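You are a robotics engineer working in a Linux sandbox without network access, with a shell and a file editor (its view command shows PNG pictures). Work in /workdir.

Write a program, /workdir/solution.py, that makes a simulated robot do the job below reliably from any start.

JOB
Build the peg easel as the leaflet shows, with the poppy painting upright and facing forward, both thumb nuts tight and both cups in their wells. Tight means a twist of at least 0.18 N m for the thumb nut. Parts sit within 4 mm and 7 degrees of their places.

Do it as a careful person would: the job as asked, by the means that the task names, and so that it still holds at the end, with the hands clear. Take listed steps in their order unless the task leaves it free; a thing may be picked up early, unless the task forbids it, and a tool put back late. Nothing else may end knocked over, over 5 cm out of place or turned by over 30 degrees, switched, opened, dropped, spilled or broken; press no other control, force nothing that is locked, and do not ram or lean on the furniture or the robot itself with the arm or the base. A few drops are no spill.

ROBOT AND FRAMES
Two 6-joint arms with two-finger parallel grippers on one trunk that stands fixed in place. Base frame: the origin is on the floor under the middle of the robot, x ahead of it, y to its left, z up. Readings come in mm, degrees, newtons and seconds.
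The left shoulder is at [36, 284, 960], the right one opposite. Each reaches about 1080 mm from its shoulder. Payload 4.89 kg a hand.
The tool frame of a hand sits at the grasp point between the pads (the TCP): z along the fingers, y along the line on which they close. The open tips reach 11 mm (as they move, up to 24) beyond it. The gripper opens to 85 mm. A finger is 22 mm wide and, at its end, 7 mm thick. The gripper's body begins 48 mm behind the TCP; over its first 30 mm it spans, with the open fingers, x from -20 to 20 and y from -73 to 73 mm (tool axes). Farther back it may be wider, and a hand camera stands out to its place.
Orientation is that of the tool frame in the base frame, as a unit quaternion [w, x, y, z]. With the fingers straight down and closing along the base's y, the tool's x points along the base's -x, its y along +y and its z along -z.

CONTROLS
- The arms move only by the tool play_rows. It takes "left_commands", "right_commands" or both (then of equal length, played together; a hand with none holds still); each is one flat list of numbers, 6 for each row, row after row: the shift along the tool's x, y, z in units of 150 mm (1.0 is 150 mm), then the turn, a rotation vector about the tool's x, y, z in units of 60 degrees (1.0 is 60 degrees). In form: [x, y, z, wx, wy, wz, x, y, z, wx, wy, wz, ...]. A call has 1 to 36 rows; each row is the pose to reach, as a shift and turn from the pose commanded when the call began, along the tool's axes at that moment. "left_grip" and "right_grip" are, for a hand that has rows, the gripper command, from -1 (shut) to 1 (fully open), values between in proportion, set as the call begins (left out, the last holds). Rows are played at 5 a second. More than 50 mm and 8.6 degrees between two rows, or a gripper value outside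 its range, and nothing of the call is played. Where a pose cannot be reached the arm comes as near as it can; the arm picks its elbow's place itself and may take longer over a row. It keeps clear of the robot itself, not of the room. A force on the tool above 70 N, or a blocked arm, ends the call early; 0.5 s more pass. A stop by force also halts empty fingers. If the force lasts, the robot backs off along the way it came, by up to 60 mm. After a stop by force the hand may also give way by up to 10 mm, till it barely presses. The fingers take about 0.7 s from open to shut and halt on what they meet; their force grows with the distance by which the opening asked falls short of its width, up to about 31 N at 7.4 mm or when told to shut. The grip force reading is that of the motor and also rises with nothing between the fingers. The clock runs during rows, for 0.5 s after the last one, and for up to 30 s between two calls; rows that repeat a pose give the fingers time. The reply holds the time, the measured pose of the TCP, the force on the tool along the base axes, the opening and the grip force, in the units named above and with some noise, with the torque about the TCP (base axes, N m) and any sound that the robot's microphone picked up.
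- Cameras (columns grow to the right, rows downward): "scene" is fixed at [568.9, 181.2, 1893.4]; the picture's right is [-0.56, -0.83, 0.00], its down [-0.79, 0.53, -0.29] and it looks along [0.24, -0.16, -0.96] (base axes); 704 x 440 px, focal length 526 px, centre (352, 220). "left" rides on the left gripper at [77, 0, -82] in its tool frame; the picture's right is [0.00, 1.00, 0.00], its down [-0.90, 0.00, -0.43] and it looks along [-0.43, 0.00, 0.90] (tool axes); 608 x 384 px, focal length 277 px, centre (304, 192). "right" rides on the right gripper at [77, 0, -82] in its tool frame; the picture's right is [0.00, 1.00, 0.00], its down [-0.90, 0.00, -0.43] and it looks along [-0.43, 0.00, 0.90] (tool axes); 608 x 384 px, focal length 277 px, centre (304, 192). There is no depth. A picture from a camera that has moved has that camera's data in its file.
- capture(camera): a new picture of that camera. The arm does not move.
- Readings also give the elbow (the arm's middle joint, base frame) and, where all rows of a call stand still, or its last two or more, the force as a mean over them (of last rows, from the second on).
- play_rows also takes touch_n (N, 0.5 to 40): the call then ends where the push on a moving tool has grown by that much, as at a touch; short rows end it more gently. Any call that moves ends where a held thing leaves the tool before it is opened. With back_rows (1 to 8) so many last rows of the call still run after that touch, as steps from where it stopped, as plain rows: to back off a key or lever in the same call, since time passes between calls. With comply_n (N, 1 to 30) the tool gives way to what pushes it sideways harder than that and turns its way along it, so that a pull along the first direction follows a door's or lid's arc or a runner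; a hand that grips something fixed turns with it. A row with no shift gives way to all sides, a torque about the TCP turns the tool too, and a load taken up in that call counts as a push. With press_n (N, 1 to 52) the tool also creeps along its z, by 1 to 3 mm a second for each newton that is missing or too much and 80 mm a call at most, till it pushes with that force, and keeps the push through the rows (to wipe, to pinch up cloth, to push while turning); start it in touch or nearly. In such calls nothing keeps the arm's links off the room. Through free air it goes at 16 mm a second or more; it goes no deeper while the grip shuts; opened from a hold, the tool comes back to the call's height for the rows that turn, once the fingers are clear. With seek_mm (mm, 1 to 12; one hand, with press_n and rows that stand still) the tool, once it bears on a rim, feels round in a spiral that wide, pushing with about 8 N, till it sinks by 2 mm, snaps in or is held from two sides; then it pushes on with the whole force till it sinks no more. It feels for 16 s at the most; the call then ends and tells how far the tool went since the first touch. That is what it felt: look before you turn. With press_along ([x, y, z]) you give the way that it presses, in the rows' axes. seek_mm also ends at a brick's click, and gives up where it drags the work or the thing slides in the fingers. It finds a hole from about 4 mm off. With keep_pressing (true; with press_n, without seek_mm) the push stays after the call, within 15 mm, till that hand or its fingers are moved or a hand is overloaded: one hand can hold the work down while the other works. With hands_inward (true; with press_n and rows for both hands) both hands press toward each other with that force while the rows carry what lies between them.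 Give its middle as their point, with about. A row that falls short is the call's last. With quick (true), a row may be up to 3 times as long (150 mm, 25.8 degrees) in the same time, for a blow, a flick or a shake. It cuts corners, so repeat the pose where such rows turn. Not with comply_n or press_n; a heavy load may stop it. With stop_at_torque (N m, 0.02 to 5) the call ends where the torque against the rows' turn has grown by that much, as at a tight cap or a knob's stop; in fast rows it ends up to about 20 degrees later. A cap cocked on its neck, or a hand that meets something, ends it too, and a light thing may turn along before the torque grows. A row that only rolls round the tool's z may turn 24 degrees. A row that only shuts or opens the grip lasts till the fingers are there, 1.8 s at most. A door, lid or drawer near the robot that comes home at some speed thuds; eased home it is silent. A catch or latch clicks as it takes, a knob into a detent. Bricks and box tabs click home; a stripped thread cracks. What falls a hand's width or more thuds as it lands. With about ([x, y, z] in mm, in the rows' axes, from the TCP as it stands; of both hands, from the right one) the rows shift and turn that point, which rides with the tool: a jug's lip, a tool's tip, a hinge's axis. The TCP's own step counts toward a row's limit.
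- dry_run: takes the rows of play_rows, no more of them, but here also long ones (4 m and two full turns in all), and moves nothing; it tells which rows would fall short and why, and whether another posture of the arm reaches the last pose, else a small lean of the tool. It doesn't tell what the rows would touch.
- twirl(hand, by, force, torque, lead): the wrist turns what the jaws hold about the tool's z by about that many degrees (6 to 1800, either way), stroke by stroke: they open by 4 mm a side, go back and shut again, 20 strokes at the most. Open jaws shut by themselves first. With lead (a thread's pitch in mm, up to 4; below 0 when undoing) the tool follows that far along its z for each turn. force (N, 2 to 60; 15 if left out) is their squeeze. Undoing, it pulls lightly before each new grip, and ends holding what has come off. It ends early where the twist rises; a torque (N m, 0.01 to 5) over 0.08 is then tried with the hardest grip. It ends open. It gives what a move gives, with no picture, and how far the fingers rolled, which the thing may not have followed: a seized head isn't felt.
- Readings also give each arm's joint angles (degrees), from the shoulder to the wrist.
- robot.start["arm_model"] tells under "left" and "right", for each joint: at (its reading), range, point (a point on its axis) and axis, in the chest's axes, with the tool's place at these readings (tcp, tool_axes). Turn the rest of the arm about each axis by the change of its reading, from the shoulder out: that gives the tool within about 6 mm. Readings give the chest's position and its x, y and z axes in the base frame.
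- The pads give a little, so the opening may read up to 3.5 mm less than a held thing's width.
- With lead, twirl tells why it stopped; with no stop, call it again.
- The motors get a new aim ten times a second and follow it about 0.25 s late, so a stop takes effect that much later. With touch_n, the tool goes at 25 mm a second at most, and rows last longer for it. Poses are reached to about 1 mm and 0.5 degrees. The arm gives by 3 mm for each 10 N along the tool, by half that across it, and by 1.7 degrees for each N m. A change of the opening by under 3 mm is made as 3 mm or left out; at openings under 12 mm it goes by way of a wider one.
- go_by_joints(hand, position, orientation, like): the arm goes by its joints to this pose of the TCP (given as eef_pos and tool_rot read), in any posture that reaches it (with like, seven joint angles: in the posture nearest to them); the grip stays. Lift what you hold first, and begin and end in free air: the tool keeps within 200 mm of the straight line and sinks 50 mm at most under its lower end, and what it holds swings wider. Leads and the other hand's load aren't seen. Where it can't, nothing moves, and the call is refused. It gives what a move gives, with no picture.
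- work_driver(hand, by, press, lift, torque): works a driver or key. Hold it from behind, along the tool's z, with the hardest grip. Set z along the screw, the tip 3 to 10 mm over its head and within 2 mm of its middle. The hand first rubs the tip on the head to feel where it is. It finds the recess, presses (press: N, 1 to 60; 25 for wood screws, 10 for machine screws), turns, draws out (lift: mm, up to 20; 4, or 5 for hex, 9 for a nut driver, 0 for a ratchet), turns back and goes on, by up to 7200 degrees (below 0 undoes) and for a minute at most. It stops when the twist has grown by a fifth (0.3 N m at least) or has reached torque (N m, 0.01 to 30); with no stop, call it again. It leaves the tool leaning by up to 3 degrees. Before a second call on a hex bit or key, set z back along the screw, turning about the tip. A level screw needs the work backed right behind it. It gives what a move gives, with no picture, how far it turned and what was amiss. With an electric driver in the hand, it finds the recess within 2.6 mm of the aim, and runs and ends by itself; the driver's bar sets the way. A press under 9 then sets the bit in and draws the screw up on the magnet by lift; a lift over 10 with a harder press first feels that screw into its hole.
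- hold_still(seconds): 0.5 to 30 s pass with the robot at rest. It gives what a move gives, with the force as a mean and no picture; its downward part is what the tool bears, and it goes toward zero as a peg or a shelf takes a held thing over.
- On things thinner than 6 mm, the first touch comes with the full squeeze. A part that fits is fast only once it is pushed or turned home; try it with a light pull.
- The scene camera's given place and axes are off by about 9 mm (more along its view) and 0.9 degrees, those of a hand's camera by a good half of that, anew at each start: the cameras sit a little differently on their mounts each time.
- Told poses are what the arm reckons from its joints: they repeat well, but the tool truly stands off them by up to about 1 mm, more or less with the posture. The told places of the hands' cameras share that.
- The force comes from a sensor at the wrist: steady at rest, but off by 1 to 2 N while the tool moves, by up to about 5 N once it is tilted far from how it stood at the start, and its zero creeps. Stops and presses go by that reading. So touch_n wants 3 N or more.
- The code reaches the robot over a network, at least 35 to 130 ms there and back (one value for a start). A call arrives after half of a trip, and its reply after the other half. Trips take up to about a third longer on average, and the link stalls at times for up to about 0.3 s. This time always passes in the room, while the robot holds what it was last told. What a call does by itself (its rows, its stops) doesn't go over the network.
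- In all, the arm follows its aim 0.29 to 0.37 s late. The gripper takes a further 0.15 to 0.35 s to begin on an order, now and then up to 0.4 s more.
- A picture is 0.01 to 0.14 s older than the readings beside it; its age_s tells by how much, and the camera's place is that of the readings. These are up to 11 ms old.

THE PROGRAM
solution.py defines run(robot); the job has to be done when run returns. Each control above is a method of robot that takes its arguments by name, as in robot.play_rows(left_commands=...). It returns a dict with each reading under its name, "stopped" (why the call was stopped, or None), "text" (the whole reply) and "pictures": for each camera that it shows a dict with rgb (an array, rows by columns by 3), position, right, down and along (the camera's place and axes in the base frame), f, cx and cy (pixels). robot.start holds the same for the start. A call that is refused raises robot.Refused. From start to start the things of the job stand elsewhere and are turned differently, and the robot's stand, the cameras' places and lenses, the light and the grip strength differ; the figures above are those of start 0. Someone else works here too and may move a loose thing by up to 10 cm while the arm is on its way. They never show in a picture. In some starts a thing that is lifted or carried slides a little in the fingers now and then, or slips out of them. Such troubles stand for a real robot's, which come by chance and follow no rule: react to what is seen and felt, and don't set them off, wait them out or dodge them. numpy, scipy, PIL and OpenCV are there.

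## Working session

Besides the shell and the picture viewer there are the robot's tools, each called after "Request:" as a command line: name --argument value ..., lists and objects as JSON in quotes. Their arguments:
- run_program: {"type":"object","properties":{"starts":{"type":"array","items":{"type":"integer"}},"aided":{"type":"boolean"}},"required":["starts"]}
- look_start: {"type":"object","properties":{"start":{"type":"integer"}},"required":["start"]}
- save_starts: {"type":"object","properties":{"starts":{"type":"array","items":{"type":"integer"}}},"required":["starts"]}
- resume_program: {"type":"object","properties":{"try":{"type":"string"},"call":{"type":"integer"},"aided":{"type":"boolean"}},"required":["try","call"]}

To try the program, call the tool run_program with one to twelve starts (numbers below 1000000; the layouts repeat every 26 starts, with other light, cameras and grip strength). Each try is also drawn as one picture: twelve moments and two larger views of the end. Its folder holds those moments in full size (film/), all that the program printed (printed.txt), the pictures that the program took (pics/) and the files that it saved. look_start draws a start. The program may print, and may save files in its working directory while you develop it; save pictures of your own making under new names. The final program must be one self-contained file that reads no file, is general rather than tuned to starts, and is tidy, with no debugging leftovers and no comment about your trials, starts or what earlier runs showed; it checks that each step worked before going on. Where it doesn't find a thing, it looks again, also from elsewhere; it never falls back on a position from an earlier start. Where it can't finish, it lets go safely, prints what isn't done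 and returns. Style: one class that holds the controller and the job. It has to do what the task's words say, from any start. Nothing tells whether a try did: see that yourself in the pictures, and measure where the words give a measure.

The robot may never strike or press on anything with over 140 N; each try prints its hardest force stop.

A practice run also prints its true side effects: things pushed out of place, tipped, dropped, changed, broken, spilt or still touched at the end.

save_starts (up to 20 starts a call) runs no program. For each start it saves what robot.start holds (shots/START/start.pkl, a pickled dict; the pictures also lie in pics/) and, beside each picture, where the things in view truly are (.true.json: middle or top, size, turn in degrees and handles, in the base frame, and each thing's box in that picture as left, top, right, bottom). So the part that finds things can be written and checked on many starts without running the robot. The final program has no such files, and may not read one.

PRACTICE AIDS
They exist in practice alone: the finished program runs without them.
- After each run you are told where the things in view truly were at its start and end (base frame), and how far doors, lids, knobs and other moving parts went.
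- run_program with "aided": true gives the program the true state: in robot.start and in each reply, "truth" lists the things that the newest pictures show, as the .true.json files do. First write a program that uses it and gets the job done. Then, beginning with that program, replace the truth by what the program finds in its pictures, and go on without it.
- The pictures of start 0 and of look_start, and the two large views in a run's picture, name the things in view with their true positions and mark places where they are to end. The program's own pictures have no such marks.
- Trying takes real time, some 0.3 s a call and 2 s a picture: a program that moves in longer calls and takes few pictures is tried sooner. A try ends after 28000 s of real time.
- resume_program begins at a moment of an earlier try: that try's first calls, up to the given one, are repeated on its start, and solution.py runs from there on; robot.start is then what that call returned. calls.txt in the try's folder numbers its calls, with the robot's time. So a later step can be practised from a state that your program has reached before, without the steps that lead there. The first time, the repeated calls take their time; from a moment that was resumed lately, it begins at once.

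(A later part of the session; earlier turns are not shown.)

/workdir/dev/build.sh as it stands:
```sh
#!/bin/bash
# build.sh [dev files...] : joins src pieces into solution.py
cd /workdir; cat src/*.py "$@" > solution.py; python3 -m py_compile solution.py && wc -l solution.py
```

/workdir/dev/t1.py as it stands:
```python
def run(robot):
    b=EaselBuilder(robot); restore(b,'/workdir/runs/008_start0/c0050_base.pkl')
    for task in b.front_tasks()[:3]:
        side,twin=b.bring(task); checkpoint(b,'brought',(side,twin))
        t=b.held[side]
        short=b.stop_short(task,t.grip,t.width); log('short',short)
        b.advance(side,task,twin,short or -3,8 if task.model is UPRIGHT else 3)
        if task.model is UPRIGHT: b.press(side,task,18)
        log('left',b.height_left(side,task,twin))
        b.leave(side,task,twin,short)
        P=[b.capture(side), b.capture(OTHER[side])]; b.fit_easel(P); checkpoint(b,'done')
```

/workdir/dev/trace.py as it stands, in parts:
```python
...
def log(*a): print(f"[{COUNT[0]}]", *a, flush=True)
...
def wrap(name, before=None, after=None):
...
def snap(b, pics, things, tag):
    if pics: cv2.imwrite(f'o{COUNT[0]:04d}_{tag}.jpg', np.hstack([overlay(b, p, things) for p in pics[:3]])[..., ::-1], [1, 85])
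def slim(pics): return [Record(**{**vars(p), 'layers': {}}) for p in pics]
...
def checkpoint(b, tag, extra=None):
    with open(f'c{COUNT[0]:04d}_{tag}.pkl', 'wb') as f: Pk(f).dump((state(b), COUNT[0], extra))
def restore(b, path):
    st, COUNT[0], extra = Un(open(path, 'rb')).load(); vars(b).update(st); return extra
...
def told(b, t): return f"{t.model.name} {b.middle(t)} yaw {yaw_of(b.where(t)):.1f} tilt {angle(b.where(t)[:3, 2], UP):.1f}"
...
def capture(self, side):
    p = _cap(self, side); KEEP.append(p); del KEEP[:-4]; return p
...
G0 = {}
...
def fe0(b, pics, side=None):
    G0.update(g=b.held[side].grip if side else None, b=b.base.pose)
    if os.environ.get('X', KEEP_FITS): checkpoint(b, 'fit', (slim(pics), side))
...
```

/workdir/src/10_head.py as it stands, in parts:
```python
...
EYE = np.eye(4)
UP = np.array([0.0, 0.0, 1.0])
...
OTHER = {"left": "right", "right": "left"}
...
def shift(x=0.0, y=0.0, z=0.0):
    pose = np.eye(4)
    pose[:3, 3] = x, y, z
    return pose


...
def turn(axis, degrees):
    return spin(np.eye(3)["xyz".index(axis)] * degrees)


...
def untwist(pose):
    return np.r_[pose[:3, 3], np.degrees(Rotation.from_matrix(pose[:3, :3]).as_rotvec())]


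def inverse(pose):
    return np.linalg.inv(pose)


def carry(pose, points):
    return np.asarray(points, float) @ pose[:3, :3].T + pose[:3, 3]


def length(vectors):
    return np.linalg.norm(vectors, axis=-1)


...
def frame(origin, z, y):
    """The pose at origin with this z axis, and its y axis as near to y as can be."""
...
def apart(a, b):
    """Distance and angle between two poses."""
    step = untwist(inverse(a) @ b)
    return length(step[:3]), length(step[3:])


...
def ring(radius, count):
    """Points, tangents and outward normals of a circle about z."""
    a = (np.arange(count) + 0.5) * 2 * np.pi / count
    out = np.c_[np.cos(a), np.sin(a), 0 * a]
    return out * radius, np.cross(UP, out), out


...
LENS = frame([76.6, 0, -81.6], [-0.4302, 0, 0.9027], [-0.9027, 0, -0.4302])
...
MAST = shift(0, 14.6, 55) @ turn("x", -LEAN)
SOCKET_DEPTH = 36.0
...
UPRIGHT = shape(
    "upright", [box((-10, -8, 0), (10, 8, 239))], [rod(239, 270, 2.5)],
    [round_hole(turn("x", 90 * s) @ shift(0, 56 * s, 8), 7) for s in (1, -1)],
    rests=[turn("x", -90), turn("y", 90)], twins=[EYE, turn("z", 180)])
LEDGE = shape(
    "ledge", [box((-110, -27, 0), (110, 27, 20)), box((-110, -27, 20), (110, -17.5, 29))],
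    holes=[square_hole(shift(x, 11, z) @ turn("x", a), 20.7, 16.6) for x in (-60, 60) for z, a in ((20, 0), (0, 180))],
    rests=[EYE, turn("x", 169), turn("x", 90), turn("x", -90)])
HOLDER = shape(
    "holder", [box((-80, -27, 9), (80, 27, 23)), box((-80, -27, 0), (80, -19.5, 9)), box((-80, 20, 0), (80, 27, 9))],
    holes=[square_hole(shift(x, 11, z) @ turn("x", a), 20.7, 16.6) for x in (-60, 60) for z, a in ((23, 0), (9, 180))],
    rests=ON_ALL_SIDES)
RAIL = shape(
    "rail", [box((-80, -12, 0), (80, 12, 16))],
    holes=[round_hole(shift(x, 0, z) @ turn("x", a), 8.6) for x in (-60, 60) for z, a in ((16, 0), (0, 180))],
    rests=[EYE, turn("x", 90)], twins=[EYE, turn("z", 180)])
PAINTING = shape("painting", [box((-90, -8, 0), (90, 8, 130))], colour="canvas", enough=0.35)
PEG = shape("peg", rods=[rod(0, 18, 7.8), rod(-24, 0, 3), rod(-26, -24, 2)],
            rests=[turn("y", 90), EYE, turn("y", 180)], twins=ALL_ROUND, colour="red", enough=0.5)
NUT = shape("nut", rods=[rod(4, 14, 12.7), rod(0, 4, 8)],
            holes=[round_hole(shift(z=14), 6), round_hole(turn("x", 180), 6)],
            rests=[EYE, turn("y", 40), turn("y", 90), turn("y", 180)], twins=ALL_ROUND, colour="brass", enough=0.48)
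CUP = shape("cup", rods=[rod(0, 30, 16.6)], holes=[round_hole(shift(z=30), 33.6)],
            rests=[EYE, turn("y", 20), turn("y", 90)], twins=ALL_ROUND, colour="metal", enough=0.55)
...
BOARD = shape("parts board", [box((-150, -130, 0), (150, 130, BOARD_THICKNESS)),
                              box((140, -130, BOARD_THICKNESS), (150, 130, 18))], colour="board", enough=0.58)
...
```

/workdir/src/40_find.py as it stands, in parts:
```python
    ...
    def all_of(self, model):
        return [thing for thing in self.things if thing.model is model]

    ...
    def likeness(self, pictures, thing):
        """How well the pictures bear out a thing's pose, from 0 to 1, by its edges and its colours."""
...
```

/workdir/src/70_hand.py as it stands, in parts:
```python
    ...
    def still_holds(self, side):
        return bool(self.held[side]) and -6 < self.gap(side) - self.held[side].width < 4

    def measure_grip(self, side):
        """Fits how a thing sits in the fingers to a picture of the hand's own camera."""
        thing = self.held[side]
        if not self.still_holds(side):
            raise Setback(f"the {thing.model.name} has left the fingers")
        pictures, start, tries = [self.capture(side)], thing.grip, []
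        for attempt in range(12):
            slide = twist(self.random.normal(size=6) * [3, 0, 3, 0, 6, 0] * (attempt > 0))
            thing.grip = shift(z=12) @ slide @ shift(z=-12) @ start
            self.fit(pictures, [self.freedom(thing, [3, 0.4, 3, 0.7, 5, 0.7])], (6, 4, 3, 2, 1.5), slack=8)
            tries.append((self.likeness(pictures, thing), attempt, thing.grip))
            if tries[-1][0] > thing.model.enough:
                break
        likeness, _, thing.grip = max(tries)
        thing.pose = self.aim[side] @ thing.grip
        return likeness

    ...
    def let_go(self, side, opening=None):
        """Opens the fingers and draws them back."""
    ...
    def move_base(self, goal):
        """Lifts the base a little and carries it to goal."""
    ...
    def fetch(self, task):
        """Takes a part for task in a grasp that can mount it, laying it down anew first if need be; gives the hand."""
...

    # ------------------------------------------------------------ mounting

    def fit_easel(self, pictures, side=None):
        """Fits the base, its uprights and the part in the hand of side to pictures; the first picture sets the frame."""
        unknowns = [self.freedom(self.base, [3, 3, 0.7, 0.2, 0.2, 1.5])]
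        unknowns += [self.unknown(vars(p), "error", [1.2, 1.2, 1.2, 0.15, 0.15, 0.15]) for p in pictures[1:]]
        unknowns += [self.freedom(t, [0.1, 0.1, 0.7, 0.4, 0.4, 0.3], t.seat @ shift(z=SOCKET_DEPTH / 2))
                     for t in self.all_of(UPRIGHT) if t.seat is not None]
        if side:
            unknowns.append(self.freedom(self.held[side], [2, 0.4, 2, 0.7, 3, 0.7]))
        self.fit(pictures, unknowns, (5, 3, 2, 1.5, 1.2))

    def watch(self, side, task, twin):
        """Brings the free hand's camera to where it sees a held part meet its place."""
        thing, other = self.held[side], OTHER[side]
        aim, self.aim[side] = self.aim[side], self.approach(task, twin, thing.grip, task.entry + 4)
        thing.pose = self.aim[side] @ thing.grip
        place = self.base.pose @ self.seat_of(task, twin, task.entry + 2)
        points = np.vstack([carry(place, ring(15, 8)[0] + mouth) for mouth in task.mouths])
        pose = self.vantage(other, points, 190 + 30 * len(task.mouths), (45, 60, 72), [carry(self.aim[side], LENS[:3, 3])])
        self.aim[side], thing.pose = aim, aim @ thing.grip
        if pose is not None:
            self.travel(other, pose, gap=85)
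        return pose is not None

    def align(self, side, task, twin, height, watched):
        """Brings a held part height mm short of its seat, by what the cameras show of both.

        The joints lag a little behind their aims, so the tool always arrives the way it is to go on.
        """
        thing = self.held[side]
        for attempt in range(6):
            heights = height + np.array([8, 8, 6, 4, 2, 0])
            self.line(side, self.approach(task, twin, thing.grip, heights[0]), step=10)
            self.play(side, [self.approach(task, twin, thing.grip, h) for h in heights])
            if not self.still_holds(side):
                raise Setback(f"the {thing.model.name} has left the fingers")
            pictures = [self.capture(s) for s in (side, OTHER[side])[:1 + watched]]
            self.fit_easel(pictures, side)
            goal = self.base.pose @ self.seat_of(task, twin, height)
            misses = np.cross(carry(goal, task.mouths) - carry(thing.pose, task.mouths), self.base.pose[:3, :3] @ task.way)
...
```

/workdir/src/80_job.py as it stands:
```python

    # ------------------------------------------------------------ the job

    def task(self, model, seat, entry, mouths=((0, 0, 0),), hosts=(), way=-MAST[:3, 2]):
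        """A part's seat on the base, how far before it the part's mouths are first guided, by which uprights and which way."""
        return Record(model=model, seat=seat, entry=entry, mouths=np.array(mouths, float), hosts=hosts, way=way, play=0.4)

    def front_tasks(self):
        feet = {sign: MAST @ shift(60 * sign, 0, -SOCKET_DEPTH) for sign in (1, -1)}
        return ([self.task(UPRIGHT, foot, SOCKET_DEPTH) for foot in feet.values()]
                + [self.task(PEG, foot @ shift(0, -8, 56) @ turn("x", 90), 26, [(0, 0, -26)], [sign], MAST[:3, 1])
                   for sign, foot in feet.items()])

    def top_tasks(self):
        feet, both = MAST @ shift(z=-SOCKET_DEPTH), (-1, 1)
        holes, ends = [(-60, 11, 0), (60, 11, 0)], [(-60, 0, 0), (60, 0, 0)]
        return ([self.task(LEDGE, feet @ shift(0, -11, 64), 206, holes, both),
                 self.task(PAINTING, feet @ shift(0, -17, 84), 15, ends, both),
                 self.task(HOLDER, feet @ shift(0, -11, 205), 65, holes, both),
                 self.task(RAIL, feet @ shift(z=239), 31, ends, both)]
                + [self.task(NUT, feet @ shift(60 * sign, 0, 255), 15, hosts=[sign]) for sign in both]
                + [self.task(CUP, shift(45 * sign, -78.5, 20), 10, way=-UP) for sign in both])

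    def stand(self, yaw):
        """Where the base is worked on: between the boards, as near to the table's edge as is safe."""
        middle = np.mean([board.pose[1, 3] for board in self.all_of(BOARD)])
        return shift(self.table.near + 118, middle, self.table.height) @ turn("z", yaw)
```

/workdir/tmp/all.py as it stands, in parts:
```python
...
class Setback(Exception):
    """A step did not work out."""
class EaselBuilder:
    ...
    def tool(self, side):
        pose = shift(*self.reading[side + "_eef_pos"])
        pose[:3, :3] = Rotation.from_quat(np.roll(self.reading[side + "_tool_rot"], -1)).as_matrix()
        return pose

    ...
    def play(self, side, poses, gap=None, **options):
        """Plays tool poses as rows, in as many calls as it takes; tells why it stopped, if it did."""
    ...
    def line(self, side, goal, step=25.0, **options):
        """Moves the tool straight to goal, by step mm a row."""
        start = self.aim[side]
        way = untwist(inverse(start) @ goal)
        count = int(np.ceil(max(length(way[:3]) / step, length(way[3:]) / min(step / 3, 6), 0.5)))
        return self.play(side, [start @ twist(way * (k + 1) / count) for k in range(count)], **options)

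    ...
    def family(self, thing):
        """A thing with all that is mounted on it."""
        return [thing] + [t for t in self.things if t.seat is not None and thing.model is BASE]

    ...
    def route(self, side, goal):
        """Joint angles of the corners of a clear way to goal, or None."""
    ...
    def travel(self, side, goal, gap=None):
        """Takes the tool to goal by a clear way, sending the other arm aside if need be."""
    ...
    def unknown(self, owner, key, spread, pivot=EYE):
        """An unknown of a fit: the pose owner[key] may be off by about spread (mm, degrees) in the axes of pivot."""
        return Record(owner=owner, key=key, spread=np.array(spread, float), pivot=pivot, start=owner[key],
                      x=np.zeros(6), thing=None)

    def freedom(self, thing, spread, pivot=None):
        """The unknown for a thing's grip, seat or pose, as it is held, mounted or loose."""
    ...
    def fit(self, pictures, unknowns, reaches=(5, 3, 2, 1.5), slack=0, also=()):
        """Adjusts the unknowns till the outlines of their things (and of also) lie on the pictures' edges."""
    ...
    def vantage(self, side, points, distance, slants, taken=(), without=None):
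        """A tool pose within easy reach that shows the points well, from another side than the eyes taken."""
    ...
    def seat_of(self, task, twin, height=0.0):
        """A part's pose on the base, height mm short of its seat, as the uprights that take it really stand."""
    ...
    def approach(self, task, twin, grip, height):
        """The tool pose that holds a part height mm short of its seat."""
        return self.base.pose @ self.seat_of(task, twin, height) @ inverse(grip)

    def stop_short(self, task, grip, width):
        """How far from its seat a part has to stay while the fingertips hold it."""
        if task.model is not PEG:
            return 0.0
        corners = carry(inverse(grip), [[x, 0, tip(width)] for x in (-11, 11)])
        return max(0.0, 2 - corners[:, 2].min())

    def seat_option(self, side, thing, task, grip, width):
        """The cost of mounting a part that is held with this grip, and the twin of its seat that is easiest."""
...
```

View /workdir/start0/pics/000_scene.png

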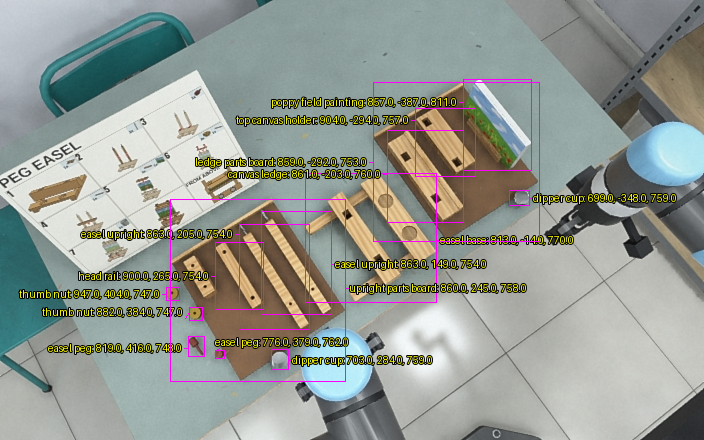

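```bash
cd /workdir && cat runs/010_start0/printed.txt | cut -c1-260; ls pics runs/00[2456]*/ runs/004_start0/pics | head -80; cat start0/pics/000_scene.true.json 2>/dev/null | head -50
```

```text
[55] inspect left upright [863.57 204.14 753.21] yaw -89.9 tilt 90.2 like 0.89 2
[55] grasp left upright cost 2.1 open 34 tip [ 0.    2.1  62.91] z [ 0.    0.95 -0.31] x [ 0.   -0.31 -0.95] 
[61]     l  {'touch_n': 6} pos [799.  206.  774.4] F [ 0.8 -0.6  0.6] T [0.1 0.1 0. ] gap 34.3 
[62]     l  {'left_grip': -1.0} pos [799.1 206.  774.7] F [ 0.9 -0.8  1.8] T [ 0.15  0.28 -0.02] gap 20.1 
[64]   grip like 0.92 change [ 0.58  0.1  -0.03 -0.09 -0.86  0.07]
[69]   grip like 0.75 change [-0.23 -0.04  0.61 -0.05  0.19  0.02]
[73]   fit base [ 1.29  0.71  0.28  0.36 -0.04 -0.21] grip [ 0.12 -0.01 -1.08 -0.86  0.25 -0.36] like [0.89 0.88 0.82 0.78] tops
[77]   fit base [-0.08  0.18 -0.1   0.08 -0.02  0.04] grip [ 0.    0.06  0.02  0.01 -0.07  0.06] like [0.91 0.88 0.8  0.75] tops
[81]   fit base [ 0.46  0.97 -0.57  0.    0.03 -0.04] grip [ 0.35 -0.05  0.6  -0.1  -0.06 -0.03] like [0.9  0.88 0.68 0.8 ] tops
[81]   aligned [ 0.31  0.12 -0.09 -0.12 -0.26  0.03]
[81] short 0.0
[82]     l  {'touch_n': 8} pos [781.5 -83.6 834.1] F [2.2 0.7 5.6] T [ 0.08  0.01 -0.14] gap 20.1 
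[82]   left 0.9
[83]     l  {'press_n': 18, 'press_along': [0.95, 0.01, 0.32]} pos [781.  -83.8 833.8] F [ 5.5  0.9 17.5] T [ 0.15 -0.1  -0.15] gap 20.1 
[83] left 0.7489949249905887
[87]   fit base [-0.26 -1.36  0.87 -0.29  0.01 -0.16] grip  like [0.94 0.86] tops [-0.11  0.61  0.53]
[93] inspect left upright [863.53 148.71 753.82] yaw -89.9 tilt 90.1 like 0.9 2
[93] grasp left upright cost 2.3 open 34 tip [ 0.    3.97 99.06] z [ 0.    0.99 -0.14] x [ 0.   -0.14 -0.99] 
[99]     l  {'touch_n': 6} pos [830.4 149.4 773.6] F [0.1 0.  0.9] T [ 0.   -0.01  0.02] gap 34.3 
[100]     l  {'left_grip': -1.0} pos [830.4 149.4 773.7] F [ 0.  -0.4  2. ] T [0.08 0.14 0.  ] gap 20.1 
[102]   grip like 0.93 change [-0.28  0.03  0.12 -0.01 -0.13  0.04]
[108]   grip like 0.87 change [-0.85 -0.06  0.86 -0.04  0.03  0.02]
[112]   fit base [ 1.02  1.42  0.18 -0.15  0.   -0.14] grip [ 0.38 -0.01 -0.1  -0.62 -0.05 -0.09] like [0.   0.87 0.82 0.7 ] tops [0.13 0.37 0.53]
[116]   fit base [ 0.29  0.02  0.02 -0.05 -0.    0.01] grip [-0.12  0.    0.02 -0.22  0.11 -0.03] like [0.   0.87 0.84 0.7 ] tops [0.15 0.24 0.53]
[116]   aligned [-0.12  0.21  0.41  0.08  0.02  0.44]
[116] short 0.0
[117]     l  {'touch_n': 8} pos [797.2  35.1 897.9] F [ 2.5  1.9 -1.3] T [ 0.17 -0.03 -0.14] gap 20.1 stopped in row 5 (left hand): TOUCH
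[117]   left 34.5
[118]     l  {'press_n': 18, 'press_along': [0.99, -0.0, 0.14]} pos [792.3  34.9 873.9] F [ 2.7  1.6 -0.5] T [ 0.14  0.13 -0.13] gap 20.1 
[118] left 9.976313622534855
[122]   fit base [-0.55 -0.55 -0.92  0.2   0.01 -0.01] grip  like [0.8  0.85] tops [-0.12  1.17 -0.1 ] [0.39 0.38 0.72]
[130] inspect left peg [776.61 378.62 761.87] yaw 22.0 tilt 1.8 like 0.76 3
[130] grasp left peg cost 2.6 open 30 tip [0.  0.  3.5] z [ 0.  0. -1.] x [1. 0. 0.] 
[136]     l  {'touch_n': 6} pos [775.6 380.  794.1] F [ 0.5 -0.4  0.7] T [0.06 0.09 0.02] gap 29.7 
[137]     l  {'left_grip': -1.0} pos [775.5 380.  794.2] F [ 0.7 -0.3  0.7] T [0.03 0.12 0.02] gap 15.8 
[139]   grip like 0.79 change [-2.3   0.06  3.64  0.69  0.56 -0.01]
[146]   grip like 0.79 change [ 0.24  0.07 -0.19  0.16 -0.23 -0.01]
[150]   fit base [ 0.17 -0.47 -0.11 -0.04  0.05  0.13] grip [ 2.1  -0.12 -2.76 -0.04 -0.26  0.01] like [0.87 0.92 0.74 0.47] tops [-2.57  2.88  0.49] [-0.56 -0.05  0.91]
[154]   fit base [-0.13 -0.16 -0.01 -0.13  0.04  0.01] grip [ 0.12  0.   -0.28 -0.22 -0.16 -0.  ] like [0.86 0.9  0.72 0.47] tops [-3.33  3.21  0.42] [-0.65 -0.18  1.03]
[158]   fit base [-0.16  0.08  0.05  0.04  0.04  0.02] grip [-0.08 -0.07  0.16 -0.19  0.04 -0.  ] like [0.86 0.91 0.74 0.47] tops [-3.6   3.38  0.38] [-0.84 -0.09  1.05]
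[158]   aligned [ 0.2   0.18  0.15 -0.51  0.19 -0.27]
[158] short 0.0
[159]     l  {'touch_n': 3} pos [759.9 -84.4 822.5] F [3.1 0.6 0.1] T [ 0.05 -0.04 -0.12] gap 15.8 stopped in row 12 (left hand): TOUCH
[159]   left 4.1
[159] left 4.119258222094641
[163]   fit base [ 0.17  0.05  0.01  0.02 -0.04 -0.  ] grip  like [0.86 0.88] tops [-3.16  3.64  0.37] [-0.64  0.03  1.05]
pics:

runs/002_start1/:
pics

runs/004_start0/:
calls.txt
film
film.png
leaf0.pkl
leaf0.png
leaf1.pkl
leaf1.png
leaf2.pkl
leaf2.png
leaf3.pkl
leaf3.png
leaf4.pkl
leaf4.png
leaf5.pkl
leaf5.png
leaf6.pkl
leaf6.png
leaf7.pkl
leaf7.png
leaf8.pkl
leaf8.png
leaf9.pkl
leaf9.png
pics
printed.txt
sc.pkl
sc.png
solution.py

runs/004_start0/pics:
000_left.json
000_left.png
000_right.json
000_right.png
000_scene.json
000_scene.png
003_left.json
003_left.png
006_left.json
006_left.png
008_left.json
008_left.png
010_left.json
010_left.png
012_left.json
012_left.png
014_left.json
014_left.png
017_left.json
017_left.png
019_left.json
019_left.png
021_left.json
021_left.png
023_left.json
023_left.png
024_scene.json
024_scene.png

runs/005_start0/:
base_back.pkl
base_back.png
base_front.pkl
base_front.png
base_side.pkl
base_side.png
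base_top.pkl
base_top.png
base_top2.pkl
base_top2.png
block.pkl
block.png
calls.txt
cup.pkl
```

View /workdir/runs/010_start0/film.png

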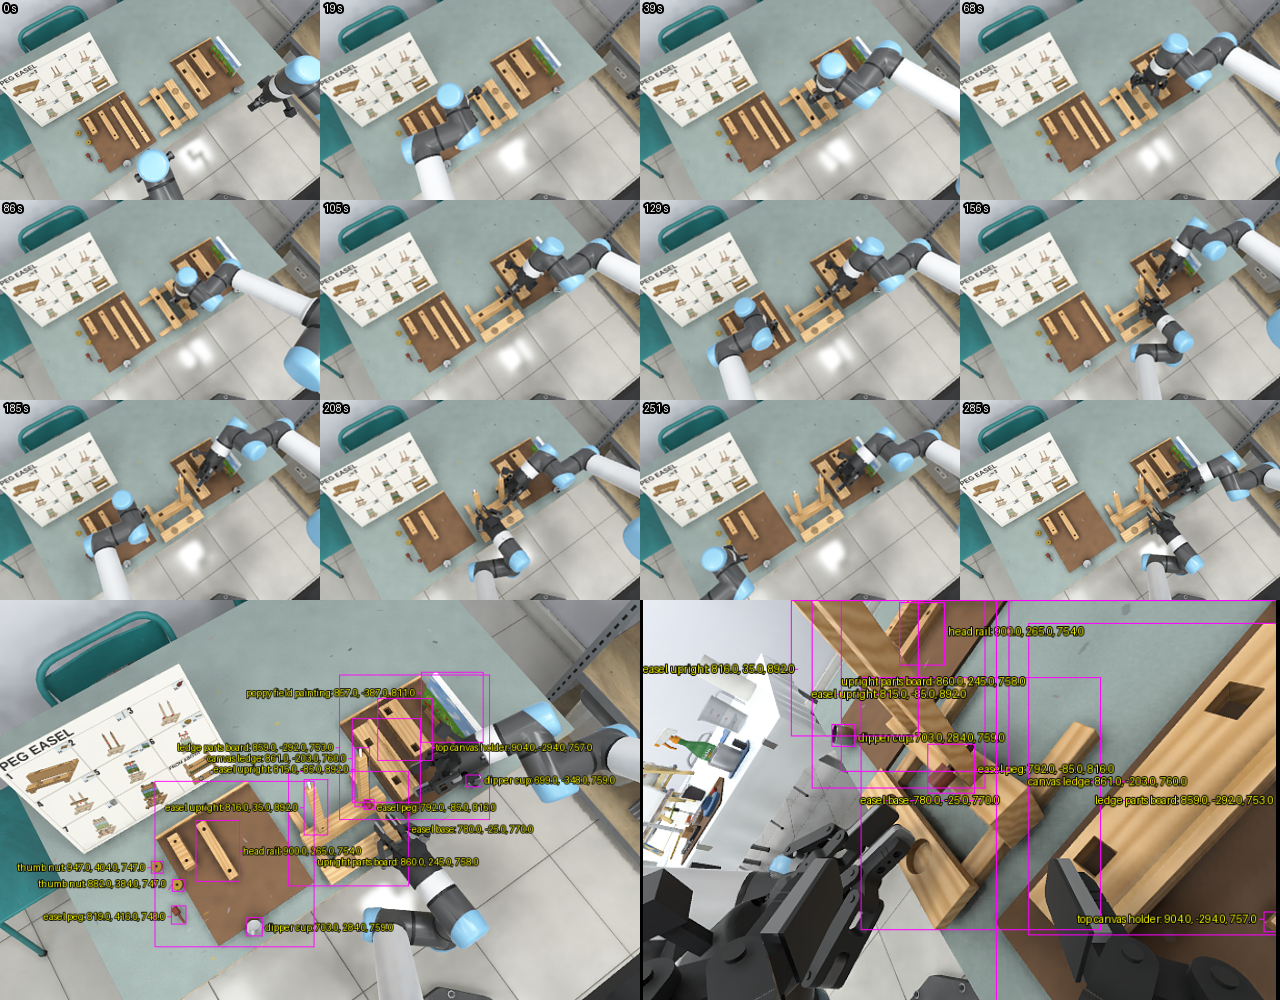

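```bash
cd /workdir && python3 -c "
import cv2,glob,numpy as np
ims=[cv2.imread(f'runs/004_start0/leaf{k}.png') for k in range(10)]
print([i.shape for i in ims])
ims=[cv2.resize(i,(608,384)) for i in ims[:9]]
cv2.imwrite('tmp/m.png',np.vstack([np.hstack(ims[k:k+3]) for k in (0,3,6)]))
"; cat runs/010_start0/calls.txt | tail -30 | cut -c1-200
```

```text
[(384, 608, 3), (384, 608, 3), (384, 608, 3), (384, 608, 3), (384, 608, 3), (384, 608, 3), (384, 608, 3), (384, 608, 3), (384, 608, 3), (384, 608, 3)]
134 242.1 s capture
135 243.8 s play_rows
136 245.6 s play_rows
137 247.1 s play_rows
138 248.5 s play_rows
139 248.6 s capture
140 250.7 s play_rows
141 252.6 s play_rows
142 256.8 s play_rows
143 261.6 s play_rows
144 266.1 s play_rows
145 268.8 s play_rows
146 268.9 s capture
147 270.0 s play_rows
148 271.9 s play_rows
149 271.9 s capture
150 272.0 s capture
151 273.1 s play_rows
152 274.9 s play_rows
153 275.0 s capture
154 275.0 s capture
155 276.1 s play_rows
156 278.0 s play_rows
157 278.0 s capture
158 278.1 s capture
159 281.2 s play_rows
160 283.3 s play_rows
161 284.9 s play_rows
162 285.0 s capture
163 285.1 s capture
```

View /workdir/tmp/m.png

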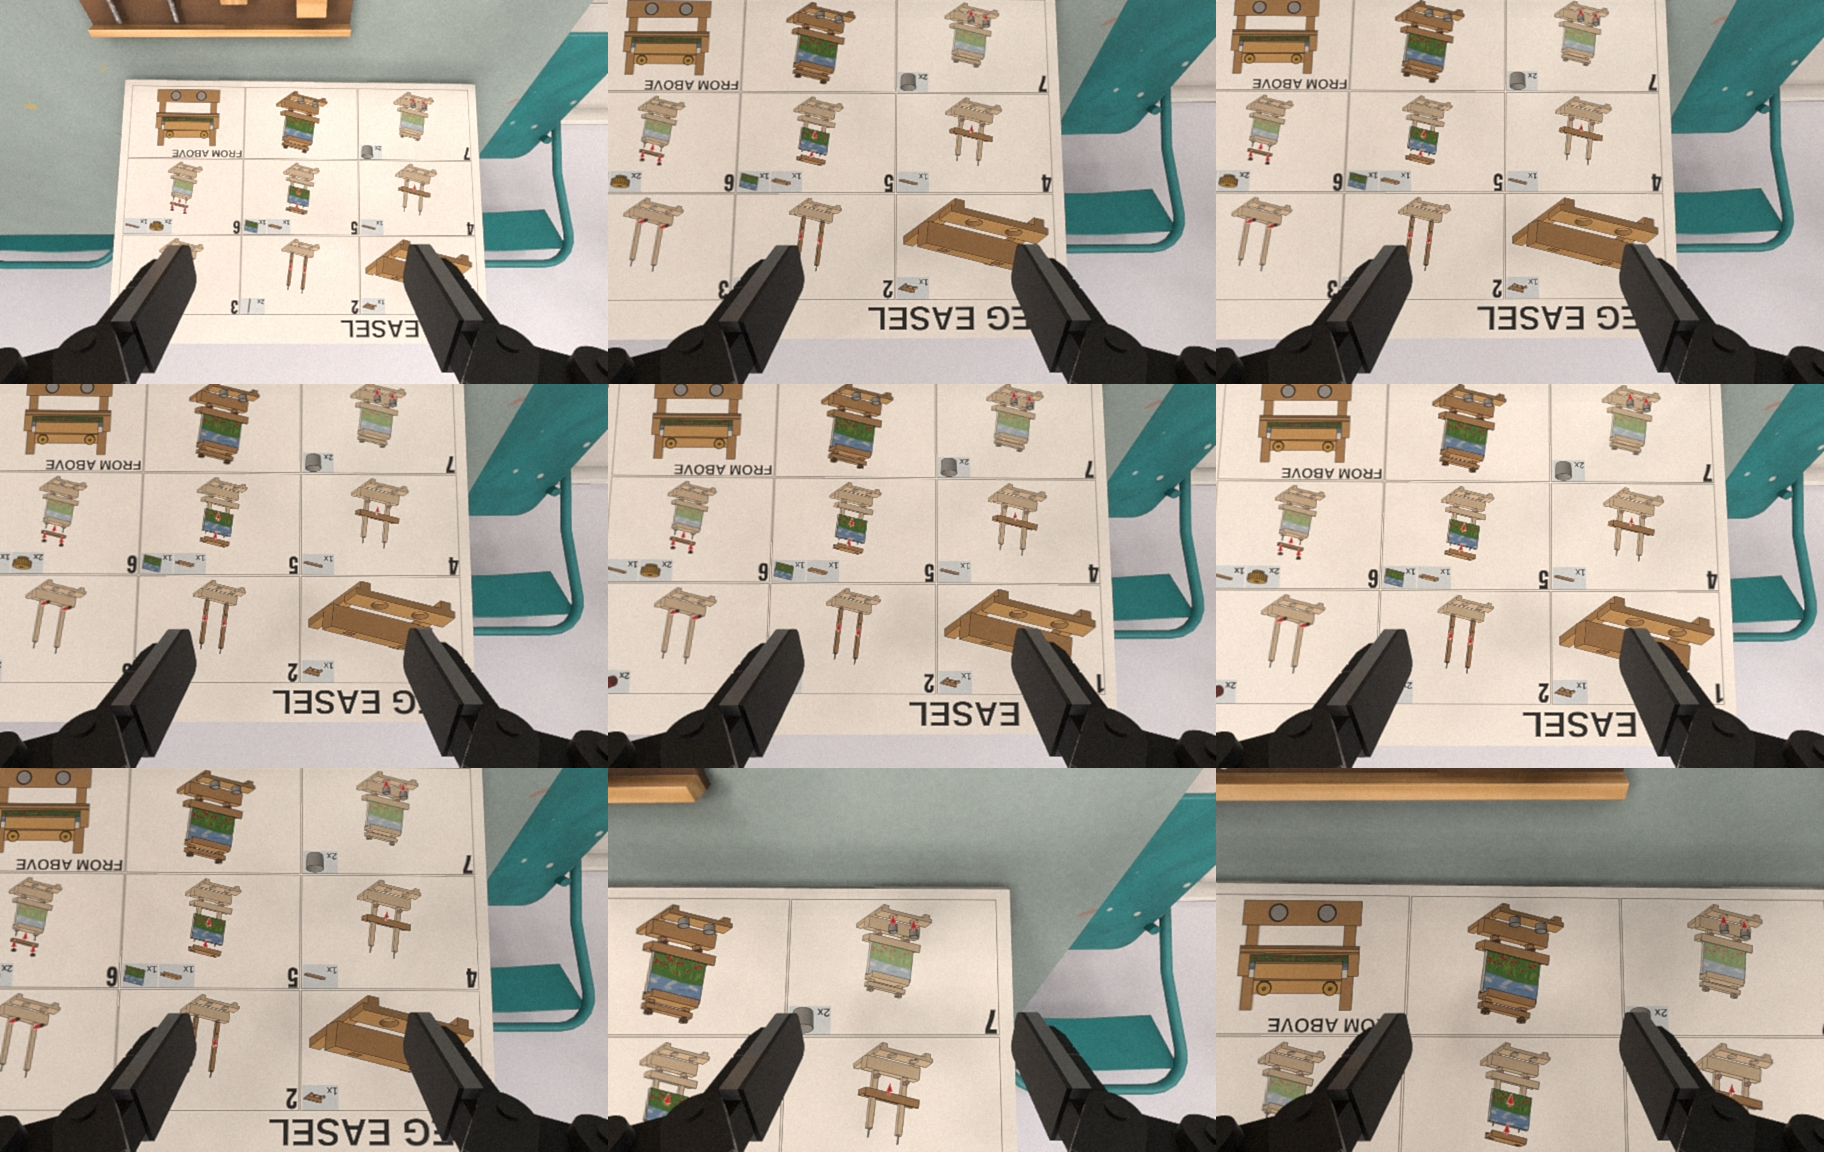

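```bash
cd /workdir && python3 - <<'EOF'
s=open('src/70_hand.py').read()
head=s[:s.index("    # ------------------------------------------------------------ mounting")]
open('src/70_hand.py','w').write(head.rstrip()+"\n")
open('src/75_mount.py','w').write('''
    # ------------------------------------------------------------ mounting

    def fit_easel(self, pictures, part=None):
        """Fits the base, its uprights and a held or just mounted part to pictures; the first one sets the frame."""
        base = self.base
        base.pose = frame(np.r_[base.pose[:2, 3], self.table.height], UP, base.pose[:3, 1] * [1, 1, 0])
        unknowns = [self.freedom(base, [3, 3, 0.7, 0.2, 0.2, 1.5])]
        for picture in pictures:
            picture.error = EYE
        unknowns += [self.unknown(vars(p), "error", [1.2, 1.2, 1.2, 0.15, 0.15, 0.15]) for p in pictures[1:]]
        for upright in self.all_of(UPRIGHT):
            if upright.seat is not None and upright is not part:
                upright.seat = upright.meant
                unknowns.append(self.freedom(upright, [0.1, 0.1, 0.4, 0.3, 0.4, 0.3],
                                             upright.seat @ shift(z=SOCKET_DEPTH / 2)))
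        if part:
            unknowns.append(self.freedom(part, [2, 0.4, 2, 0.7, 3, 0.7] if part.seat is None else [1, 1, 4, 1, 1, 1]))
        self.fit(pictures, unknowns, (5, 3, 2, 1.5, 1.2))

    def watch(self, side, task, twin, height, earlier=()):
        """Brings the free hand's camera to where it will see a held part meet its place; tells whether it could."""
        thing, other = self.held[side], OTHER[side]
        aim, self.aim[side] = self.aim[side], self.approach(task, twin, thing.grip, height)
        thing.pose = self.aim[side] @ thing.grip
        points = np.vstack([carry(thing.pose, ring(15, 8)[0] + mouth - 2 * UP) for mouth in task.mouths])
        eyes = [carry(self.aim[side], LENS[:3, 3])] + [picture.told[:3, 3] for picture in earlier]
        pose = self.vantage(other, points, 160 + 30 * len(task.mouths), task.slants, eyes)
        self.aim[side], thing.pose = aim, aim @ thing.grip
        if pose is None or self.route(other, pose) is None:
            return False
        self.travel(other, pose, gap=85)
        return True

    def run_up(self, side, task, twin, height):
        """The joints lag a little behind their aims, so a part always arrives the way that it is to go on."""
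        grip = self.held[side].grip
        self.line(side, self.approach(task, twin, grip, height + 8), step=10)
        self.play(side, [self.approach(task, twin, grip, height + h) for h in (8, 8, 6, 4, 2, 0)])

    def align(self, side, task, twin, watched):
        """Lines a held part up just short of where it fits tightly, by what the cameras show of both."""
        thing, earlier = self.held[side], []
        for attempt in range(7):
            height = (task.tight if attempt else task.entry) + 4
            self.run_up(side, task, twin, height)
            if attempt == 1 and task.play < 1 and self.watch(side, task, twin, height, pictures[1:]):
                earlier, watched = pictures[1:], True
            self.check_hold(side)
            pictures = [self.capture(s) for s in (side, OTHER[side])[:1 + watched]]
            self.fit_easel(pictures + earlier, thing)
            goal = self.base.pose @ self.seat_of(task, twin, height)
            misses = np.cross(carry(goal, task.mouths) - carry(thing.pose, task.mouths), self.way(task))
            if attempt and length(misses).max() < task.play + 0.08 * attempt and apart(goal, thing.pose)[1] < 0.8:
                break

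    def way(self, task):
        return self.base.pose[:3, :3] @ task.way

    def height_left(self, side, task, twin):
        """How far a held part still is from its seat."""
        goal, mouth = self.base.pose @ self.seat_of(task, twin), task.mouths.mean(0)
        return (carry(goal, mouth) - carry(self.tool(side) @ self.held[side].grip, mouth)) @ self.way(task)

    def advance(self, side, task, twin, height, force, step=3):
        """Moves a held part straight on till it is height mm short of its seat or meets this force."""
        way = self.way(task) * (self.height_left(side, task, twin) - height)
        return self.line(side, shift(*way) @ self.aim[side], step=step, touch_n=force)

    def press(self, side, task, force, rows=4, **options):
        along = self.aim[side][:3, :3].T @ self.way(task)
        self.play(side, [self.aim[side]] * rows, press_n=force, press_along=along.tolist(), **options)

    def bring(self, task):
        """Fetches a part and lines it up just short of its place; gives the hand and the twin of the seat."""
        side = self.fetch(task)
        thing = self.held[side]
        cost, twin = self.seat_option(side, thing, task, thing.grip, thing.width)
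        if cost == np.inf:
            raise Setback(f"the {thing.model.name} sits badly in the fingers")
        watched = self.watch(side, task, twin, task.entry + 4)
        self.travel(side, self.approach(task, twin, thing.grip, task.entry + 25))
        self.measure_grip(side)
        self.align(side, task, twin, watched)
        return side, twin

    def leave(self, side, task, twin, height=0.0):
        thing = self.held[side]
        self.let_go(side, thing.width + 10)
        thing.meant, thing.seat = task.seat @ twin, self.seat_of(task, twin, height)
''')
s=open('src/70_hand.py').read()
s=s.replace('''    def measure_grip(self, side):''','''    def check_hold(self, side):
        if not self.still_holds(side):
            raise Setback(f"the {self.held[side].model.name} has left the fingers")

    def measure_grip(self, side):''').replace('''        if not self.still_holds(side):
            raise Setback(f"the {thing.model.name} has left the fingers")
        pictures, start''','''        self.check_hold(side)
        pictures, start''')
open('src/70_hand.py','w').write(s)
open('src/80_job.py','w').write('''
    # ------------------------------------------------------------ the job

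    def task(self, model, seat, entry, tight=None, play=0.4, mouths=((0, 0, 0),), hosts=(), way=-MAST[:3, 2],
             slants=(45, 60, 72)):
        """A part's seat on the base and how it gets there.

        The part goes along way; entry and tight tell how far before the seat it first meets the easel and where its
        mouths (points of the part) have to be right within play. hosts are the sides of the uprights that take it.
        """
        return Record(model=model, seat=seat, entry=entry, tight=tight or entry, play=play,
                      mouths=np.array(mouths, float), hosts=hosts, way=way, slants=slants)

    def front_tasks(self):
        feet = {sign: MAST @ shift(60 * sign, 0, -SOCKET_DEPTH) for sign in (1, -1)}
        return ([self.task(UPRIGHT, foot, SOCKET_DEPTH) for foot in feet.values()]
                + [self.task(PEG, foot @ shift(0, -8, 56) @ turn("x", 90), 26, mouths=[(0, 0, -26)], hosts=[sign],
                             way=MAST[:3, 1]) for sign, foot in feet.items()])

    def top_tasks(self):
        feet, both, level = MAST @ shift(z=-SOCKET_DEPTH), (-1, 1), (65, 80, 90)

        def pair(y, z):
            return [(-60, y, z), (60, y, z)]

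        return ([self.task(LEDGE, feet @ shift(0, -11, 64), 206, 175, 0.4, pair(11, 0), both, slants=level),
                 self.task(PAINTING, feet @ shift(0, -17, 84), 15, 15, 1.0, pair(0, 0), both),
                 self.task(HOLDER, feet @ shift(0, -11, 205), 65, 25, 0.4, pair(11, 9), both, slants=level),
                 self.task(RAIL, feet @ shift(z=239), 31, 31, 0.6, pair(0, 0), both, slants=level)]
                + [self.task(NUT, feet @ shift(60 * sign, 0, 255), 15, hosts=[sign], slants=level) for sign in both]
                + [self.task(CUP, shift(45 * sign, -78.5, 20), 10, way=-UP) for sign in both])

    def stand(self, yaw):
        """Where the base is worked on: between the boards, as near to the table's edge as is safe."""
        middle = np.mean([board.pose[1, 3] for board in self.all_of(BOARD)])
        return shift(self.table.near + 118, middle, self.table.height) @ turn("z", yaw)
''')
s=open('dev/trace.py').read()
a=s.index("def fe0"); 
s=s[:a]+'''def fe0(b, pics, part=None):
    G0.update(g=part and (part.grip if part.seat is None else part.seat), b=b.base.pose)
    if KEEP_FITS: checkpoint(b, 'fit', (slim(pics), part))
def fe1(b, r, pics, part=None):
    ups = [t for t in b.all_of(UPRIGHT) if t.seat is not None]; h = [part] if part else []
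    ch = '' if not part else untwist(shift(z=-12) @ part.grip @ inverse(G0['g']) @ shift(z=12)) if part.seat is None else untwist(inverse(part.meant) @ part.seat)
    log('  fit base', untwist(inverse(G0['b']) @ b.base.pose), 'part', ch, 'like', np.array([[b.likeness([p], t) for p in pics] for t in [b.base] + h]).ravel(),
        'tops', *[(inverse(MAST)[:3, :3] @ (carry(t.seat, [0, 0, 239]) - carry(t.meant, [0, 0, 239]))).round(1) for t in ups])
    snap(b, pics, b.family(b.base) + h, 'fit')
KEEP_FITS = True
wrap('fit_easel', fe0, fe1)
for n in ('travel', 'fetch', 'bring', 'move_base', 'align'): wrap(n)
def al1(b, r, side, task, twin, w):
    log('  aligned', untwist(inverse(b.base.pose @ b.seat_of(task, twin, task.tight + 4)) @ b.held[side].pose))
wrap('align', after=al1)
wrap('advance', after=lambda b, r, side, task, twin, *a, **k: log('  left', round(b.height_left(side, task, twin), 1)))
def tr(b, *names):
    for t in b.reading.get('truth', []):
        if any(n in t['name'] for n in names): log('    TRUE', {k: v for k, v in t.items() if k in ('name', 'centre', 'yaw', 'tilt')})
'''
open('dev/trace.py','w').write(s)
open('dev/t1.py','w').write('''
def run(robot):
    b=EaselBuilder(robot); side,twin=restore(b,'/workdir/runs/010_start0/c0158_brought.pkl')
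    for k,task in enumerate(b.front_tasks()[2:]):
        if k: side,twin=b.bring(task); checkpoint(b,'brought',(side,twin))
        t=b.held[side]
        short=b.stop_short(task,t.grip,t.width); log('short',short)
        b.advance(side,task,twin,short,4)
        P=[b.capture(side), b.capture(OTHER[side])]; b.fit_easel(P,t); log('left',b.height_left(side,task,twin)); tr(b,'peg','base')
        if not short:
            b.advance(side,task,twin,-2,6)
            P=[b.capture(side), b.capture(OTHER[side])]; b.fit_easel(P,t); log('left',b.height_left(side,task,twin)); tr(b,'peg','base')
        b.leave(side,task,twin,short)
        P=[b.capture(side), b.capture(OTHER[side])]; b.fit_easel(P,t); checkpoint(b,'done'); tr(b,'peg','base')
    b.move_base(b.stand(90)); checkpoint(b,'turned')
    task=b.top_tasks()[0]
    side,twin=b.bring(task); checkpoint(b,'brought',(side,twin)); tr(b,'ledge','base','upright')
''')
EOF
dev/build.sh dev/trace.py dev/t1.py
```

```text
1628 solution.py
```

Request:
resume_program --try "010_start0" --call 158 --aided true

```text
start 0: the program crashed; ended at 394 s after 67 calls; force stops 0; side effects: none; picture: runs/011_start0/film.png
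truly, at the start (base frame, mm): easel base middle [813.0, -14.0, 770.0], turned 0.0 degrees; easel upright middle [863.0, 205.0, 754.0], turned -90.0 degrees; easel peg middle [776.0, 379.0, 762.0], turned 1.0 degrees; dipper cup middle [703.0, 284.0, 759.0], turned 102.0 degrees; easel upright middle [863.0, 149.0, 754.0], turned -90.0 degrees; easel peg middle [819.0, 416.0, 748.0], turned 96.0 degrees; dipper cup middle [699.0, -348.0, 759.0], turned 149.0 degrees; canvas ledge middle [861.0, -203.0, 760.0], turned -1.0 degrees; poppy field painting middle [857.0, -387.0, 811.0], turned 179.0 degrees; top canvas holder middle [904.0, -294.0, 757.0], turned -1.0 degrees; head rail middle [900.0, 265.0, 754.0], turned 0.0 degrees; thumb nut middle [947.0, 404.0, 747.0], turned 102.0 degrees; thumb nut middle [882.0, 384.0, 747.0], turned 45.0 degrees; upright parts board middle [860.0, 245.0, 758.0], turned -90.0 degrees; ledge parts board middle [859.0, -292.0, 753.0], turned -91.0 degrees
truly, at the end (base frame, mm): easel base middle [796.0, -24.0, 770.0], turned -94.0 degrees; easel upright middle [828.0, -86.0, 892.0], turned -94.0 degrees; easel peg middle [807.0, -85.0, 815.0], turned -123.0 degrees; easel upright middle [836.0, 34.0, 892.0], turned -93.0 degrees; easel peg middle [759.0, 53.0, 757.0], turned -167.0 degrees; dipper cup middle [699.0, -348.0, 759.0], turned 149.0 degrees; canvas ledge middle [861.0, -203.0, 760.0], turned -1.0 degrees; poppy field painting middle [857.0, -387.0, 811.0], turned 179.0 degrees; top canvas holder middle [904.0, -294.0, 757.0], turned -1.0 degrees; head rail middle [900.0, 265.0, 754.0], turned 0.0 degrees; thumb nut middle [947.0, 404.0, 747.0], turned 102.0 degrees; thumb nut middle [882.0, 384.0, 747.0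], turned 45.0 degrees; upright parts board middle [860.0, 245.0, 758.0], turned -90.0 degrees; ledge parts board middle [859.0, -292.0, 753.0], turned -91.0 degrees
927932858896868
[204]     l  {'touch_n': 4} pos [779.2  51.6 837.3] F [-2.  -1.   0.5] T [ 0.01 -0.02 -0.02] gap 15.8 
[204]   left 10.3
[206]   fit base [-0.95 -3.65 -0.39  0.21 -0.17 -2.12] part [-2.85  0.07  1.23 -0.03  6.57 -0.08] like [0.27 0.17 0.6  0.14] tops [ 0.3  0.4 -0. ] [ 3.4  0.6 -0. ]
[206] left 9.881161968438324
[206]     TRUE {'name': 'easel base', 'centre': [796.0, -24.0, 770.0], 'yaw': -94.0, 'tilt': 0}
[206]     TRUE {'name': 'easel peg', 'centre': [807.0, -85.0, 815.0], 'yaw': -123.0, 'tilt': 81}
[206]     TRUE {'name': 'easel peg', 'centre': [790.0, 38.0, 821.0], 'yaw': 70.0, 'tilt': 82}
[210]   fit base [-1.19  0.45 -0.37  0.09 -0.13 -1.11] part [ 0.61  0.48 11.26  0.18  0.3  -0.09] like [0.25 0.2  0.01 0.03] tops [ 2.4 -1.7 -0. ] [ 0.6  0.6 -0. ]
[210]     TRUE {'name': 'easel base', 'centre': [796.0, -24.0, 770.0], 'yaw': -94.0, 'tilt': 0}
[210]     TRUE {'name': 'easel peg', 'centre': [807.0, -85.0, 815.0], 'yaw': -123.0, 'tilt': 81}
[210]     TRUE {'name': 'easel peg', 'centre': [759.0, 53.0, 757.0], 'yaw': -167.0, 'tilt': 116}
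[214] FIND AGAIN base [778.8  -21.09 768.49] yaw -93.1 tilt 0.2
[221]   found base [796.78 -21.38 768.51] yaw -93.4 tilt 0.1
[225] SETBACK in travel : the right hand fell short of its goal
Traceback (most recent call last):
  File "solution.py", line 1626, in run
    b.move_base(b.stand(90)); checkpoint(b,'turned')
    ~~~~~~~~~~~^^^^^^^^^^^^^
  File "solution.py", line 1553, in g
    try: r = f(self, *a, **k)
             ~^^^^^^^^^^^^^^^
  File "solution.py", line 1365, in move_base
    pictures = self.inspect(base, side)
  File "solution.py", line 1553, in g
    try: r = f(self, *a, **k)
             ~^^^^^^^^^^^^^^^
  File "solution.py", line 1140, in inspect
    pictures = self.look_at(side, carry(thing.pose, model.cloud[::3]), 165 + 0.7 * model.radius,
  File "solution.py", line 1093, in look_at
    self.travel(side, pose, gap=85)
    ~~~~~~~~~~~^^^^^^^^^^^^^^^^^^^^
  File "solution.py", line 1553, in g
    try: r = f(self, *a, **k)
             ~^^^^^^^^^^^^^^^
  File "solution.py", line 603, in travel
    raise Setback(f"the {side} hand fell short of its goal")
<run_path>.Setback: the right hand fell short of its goal
```

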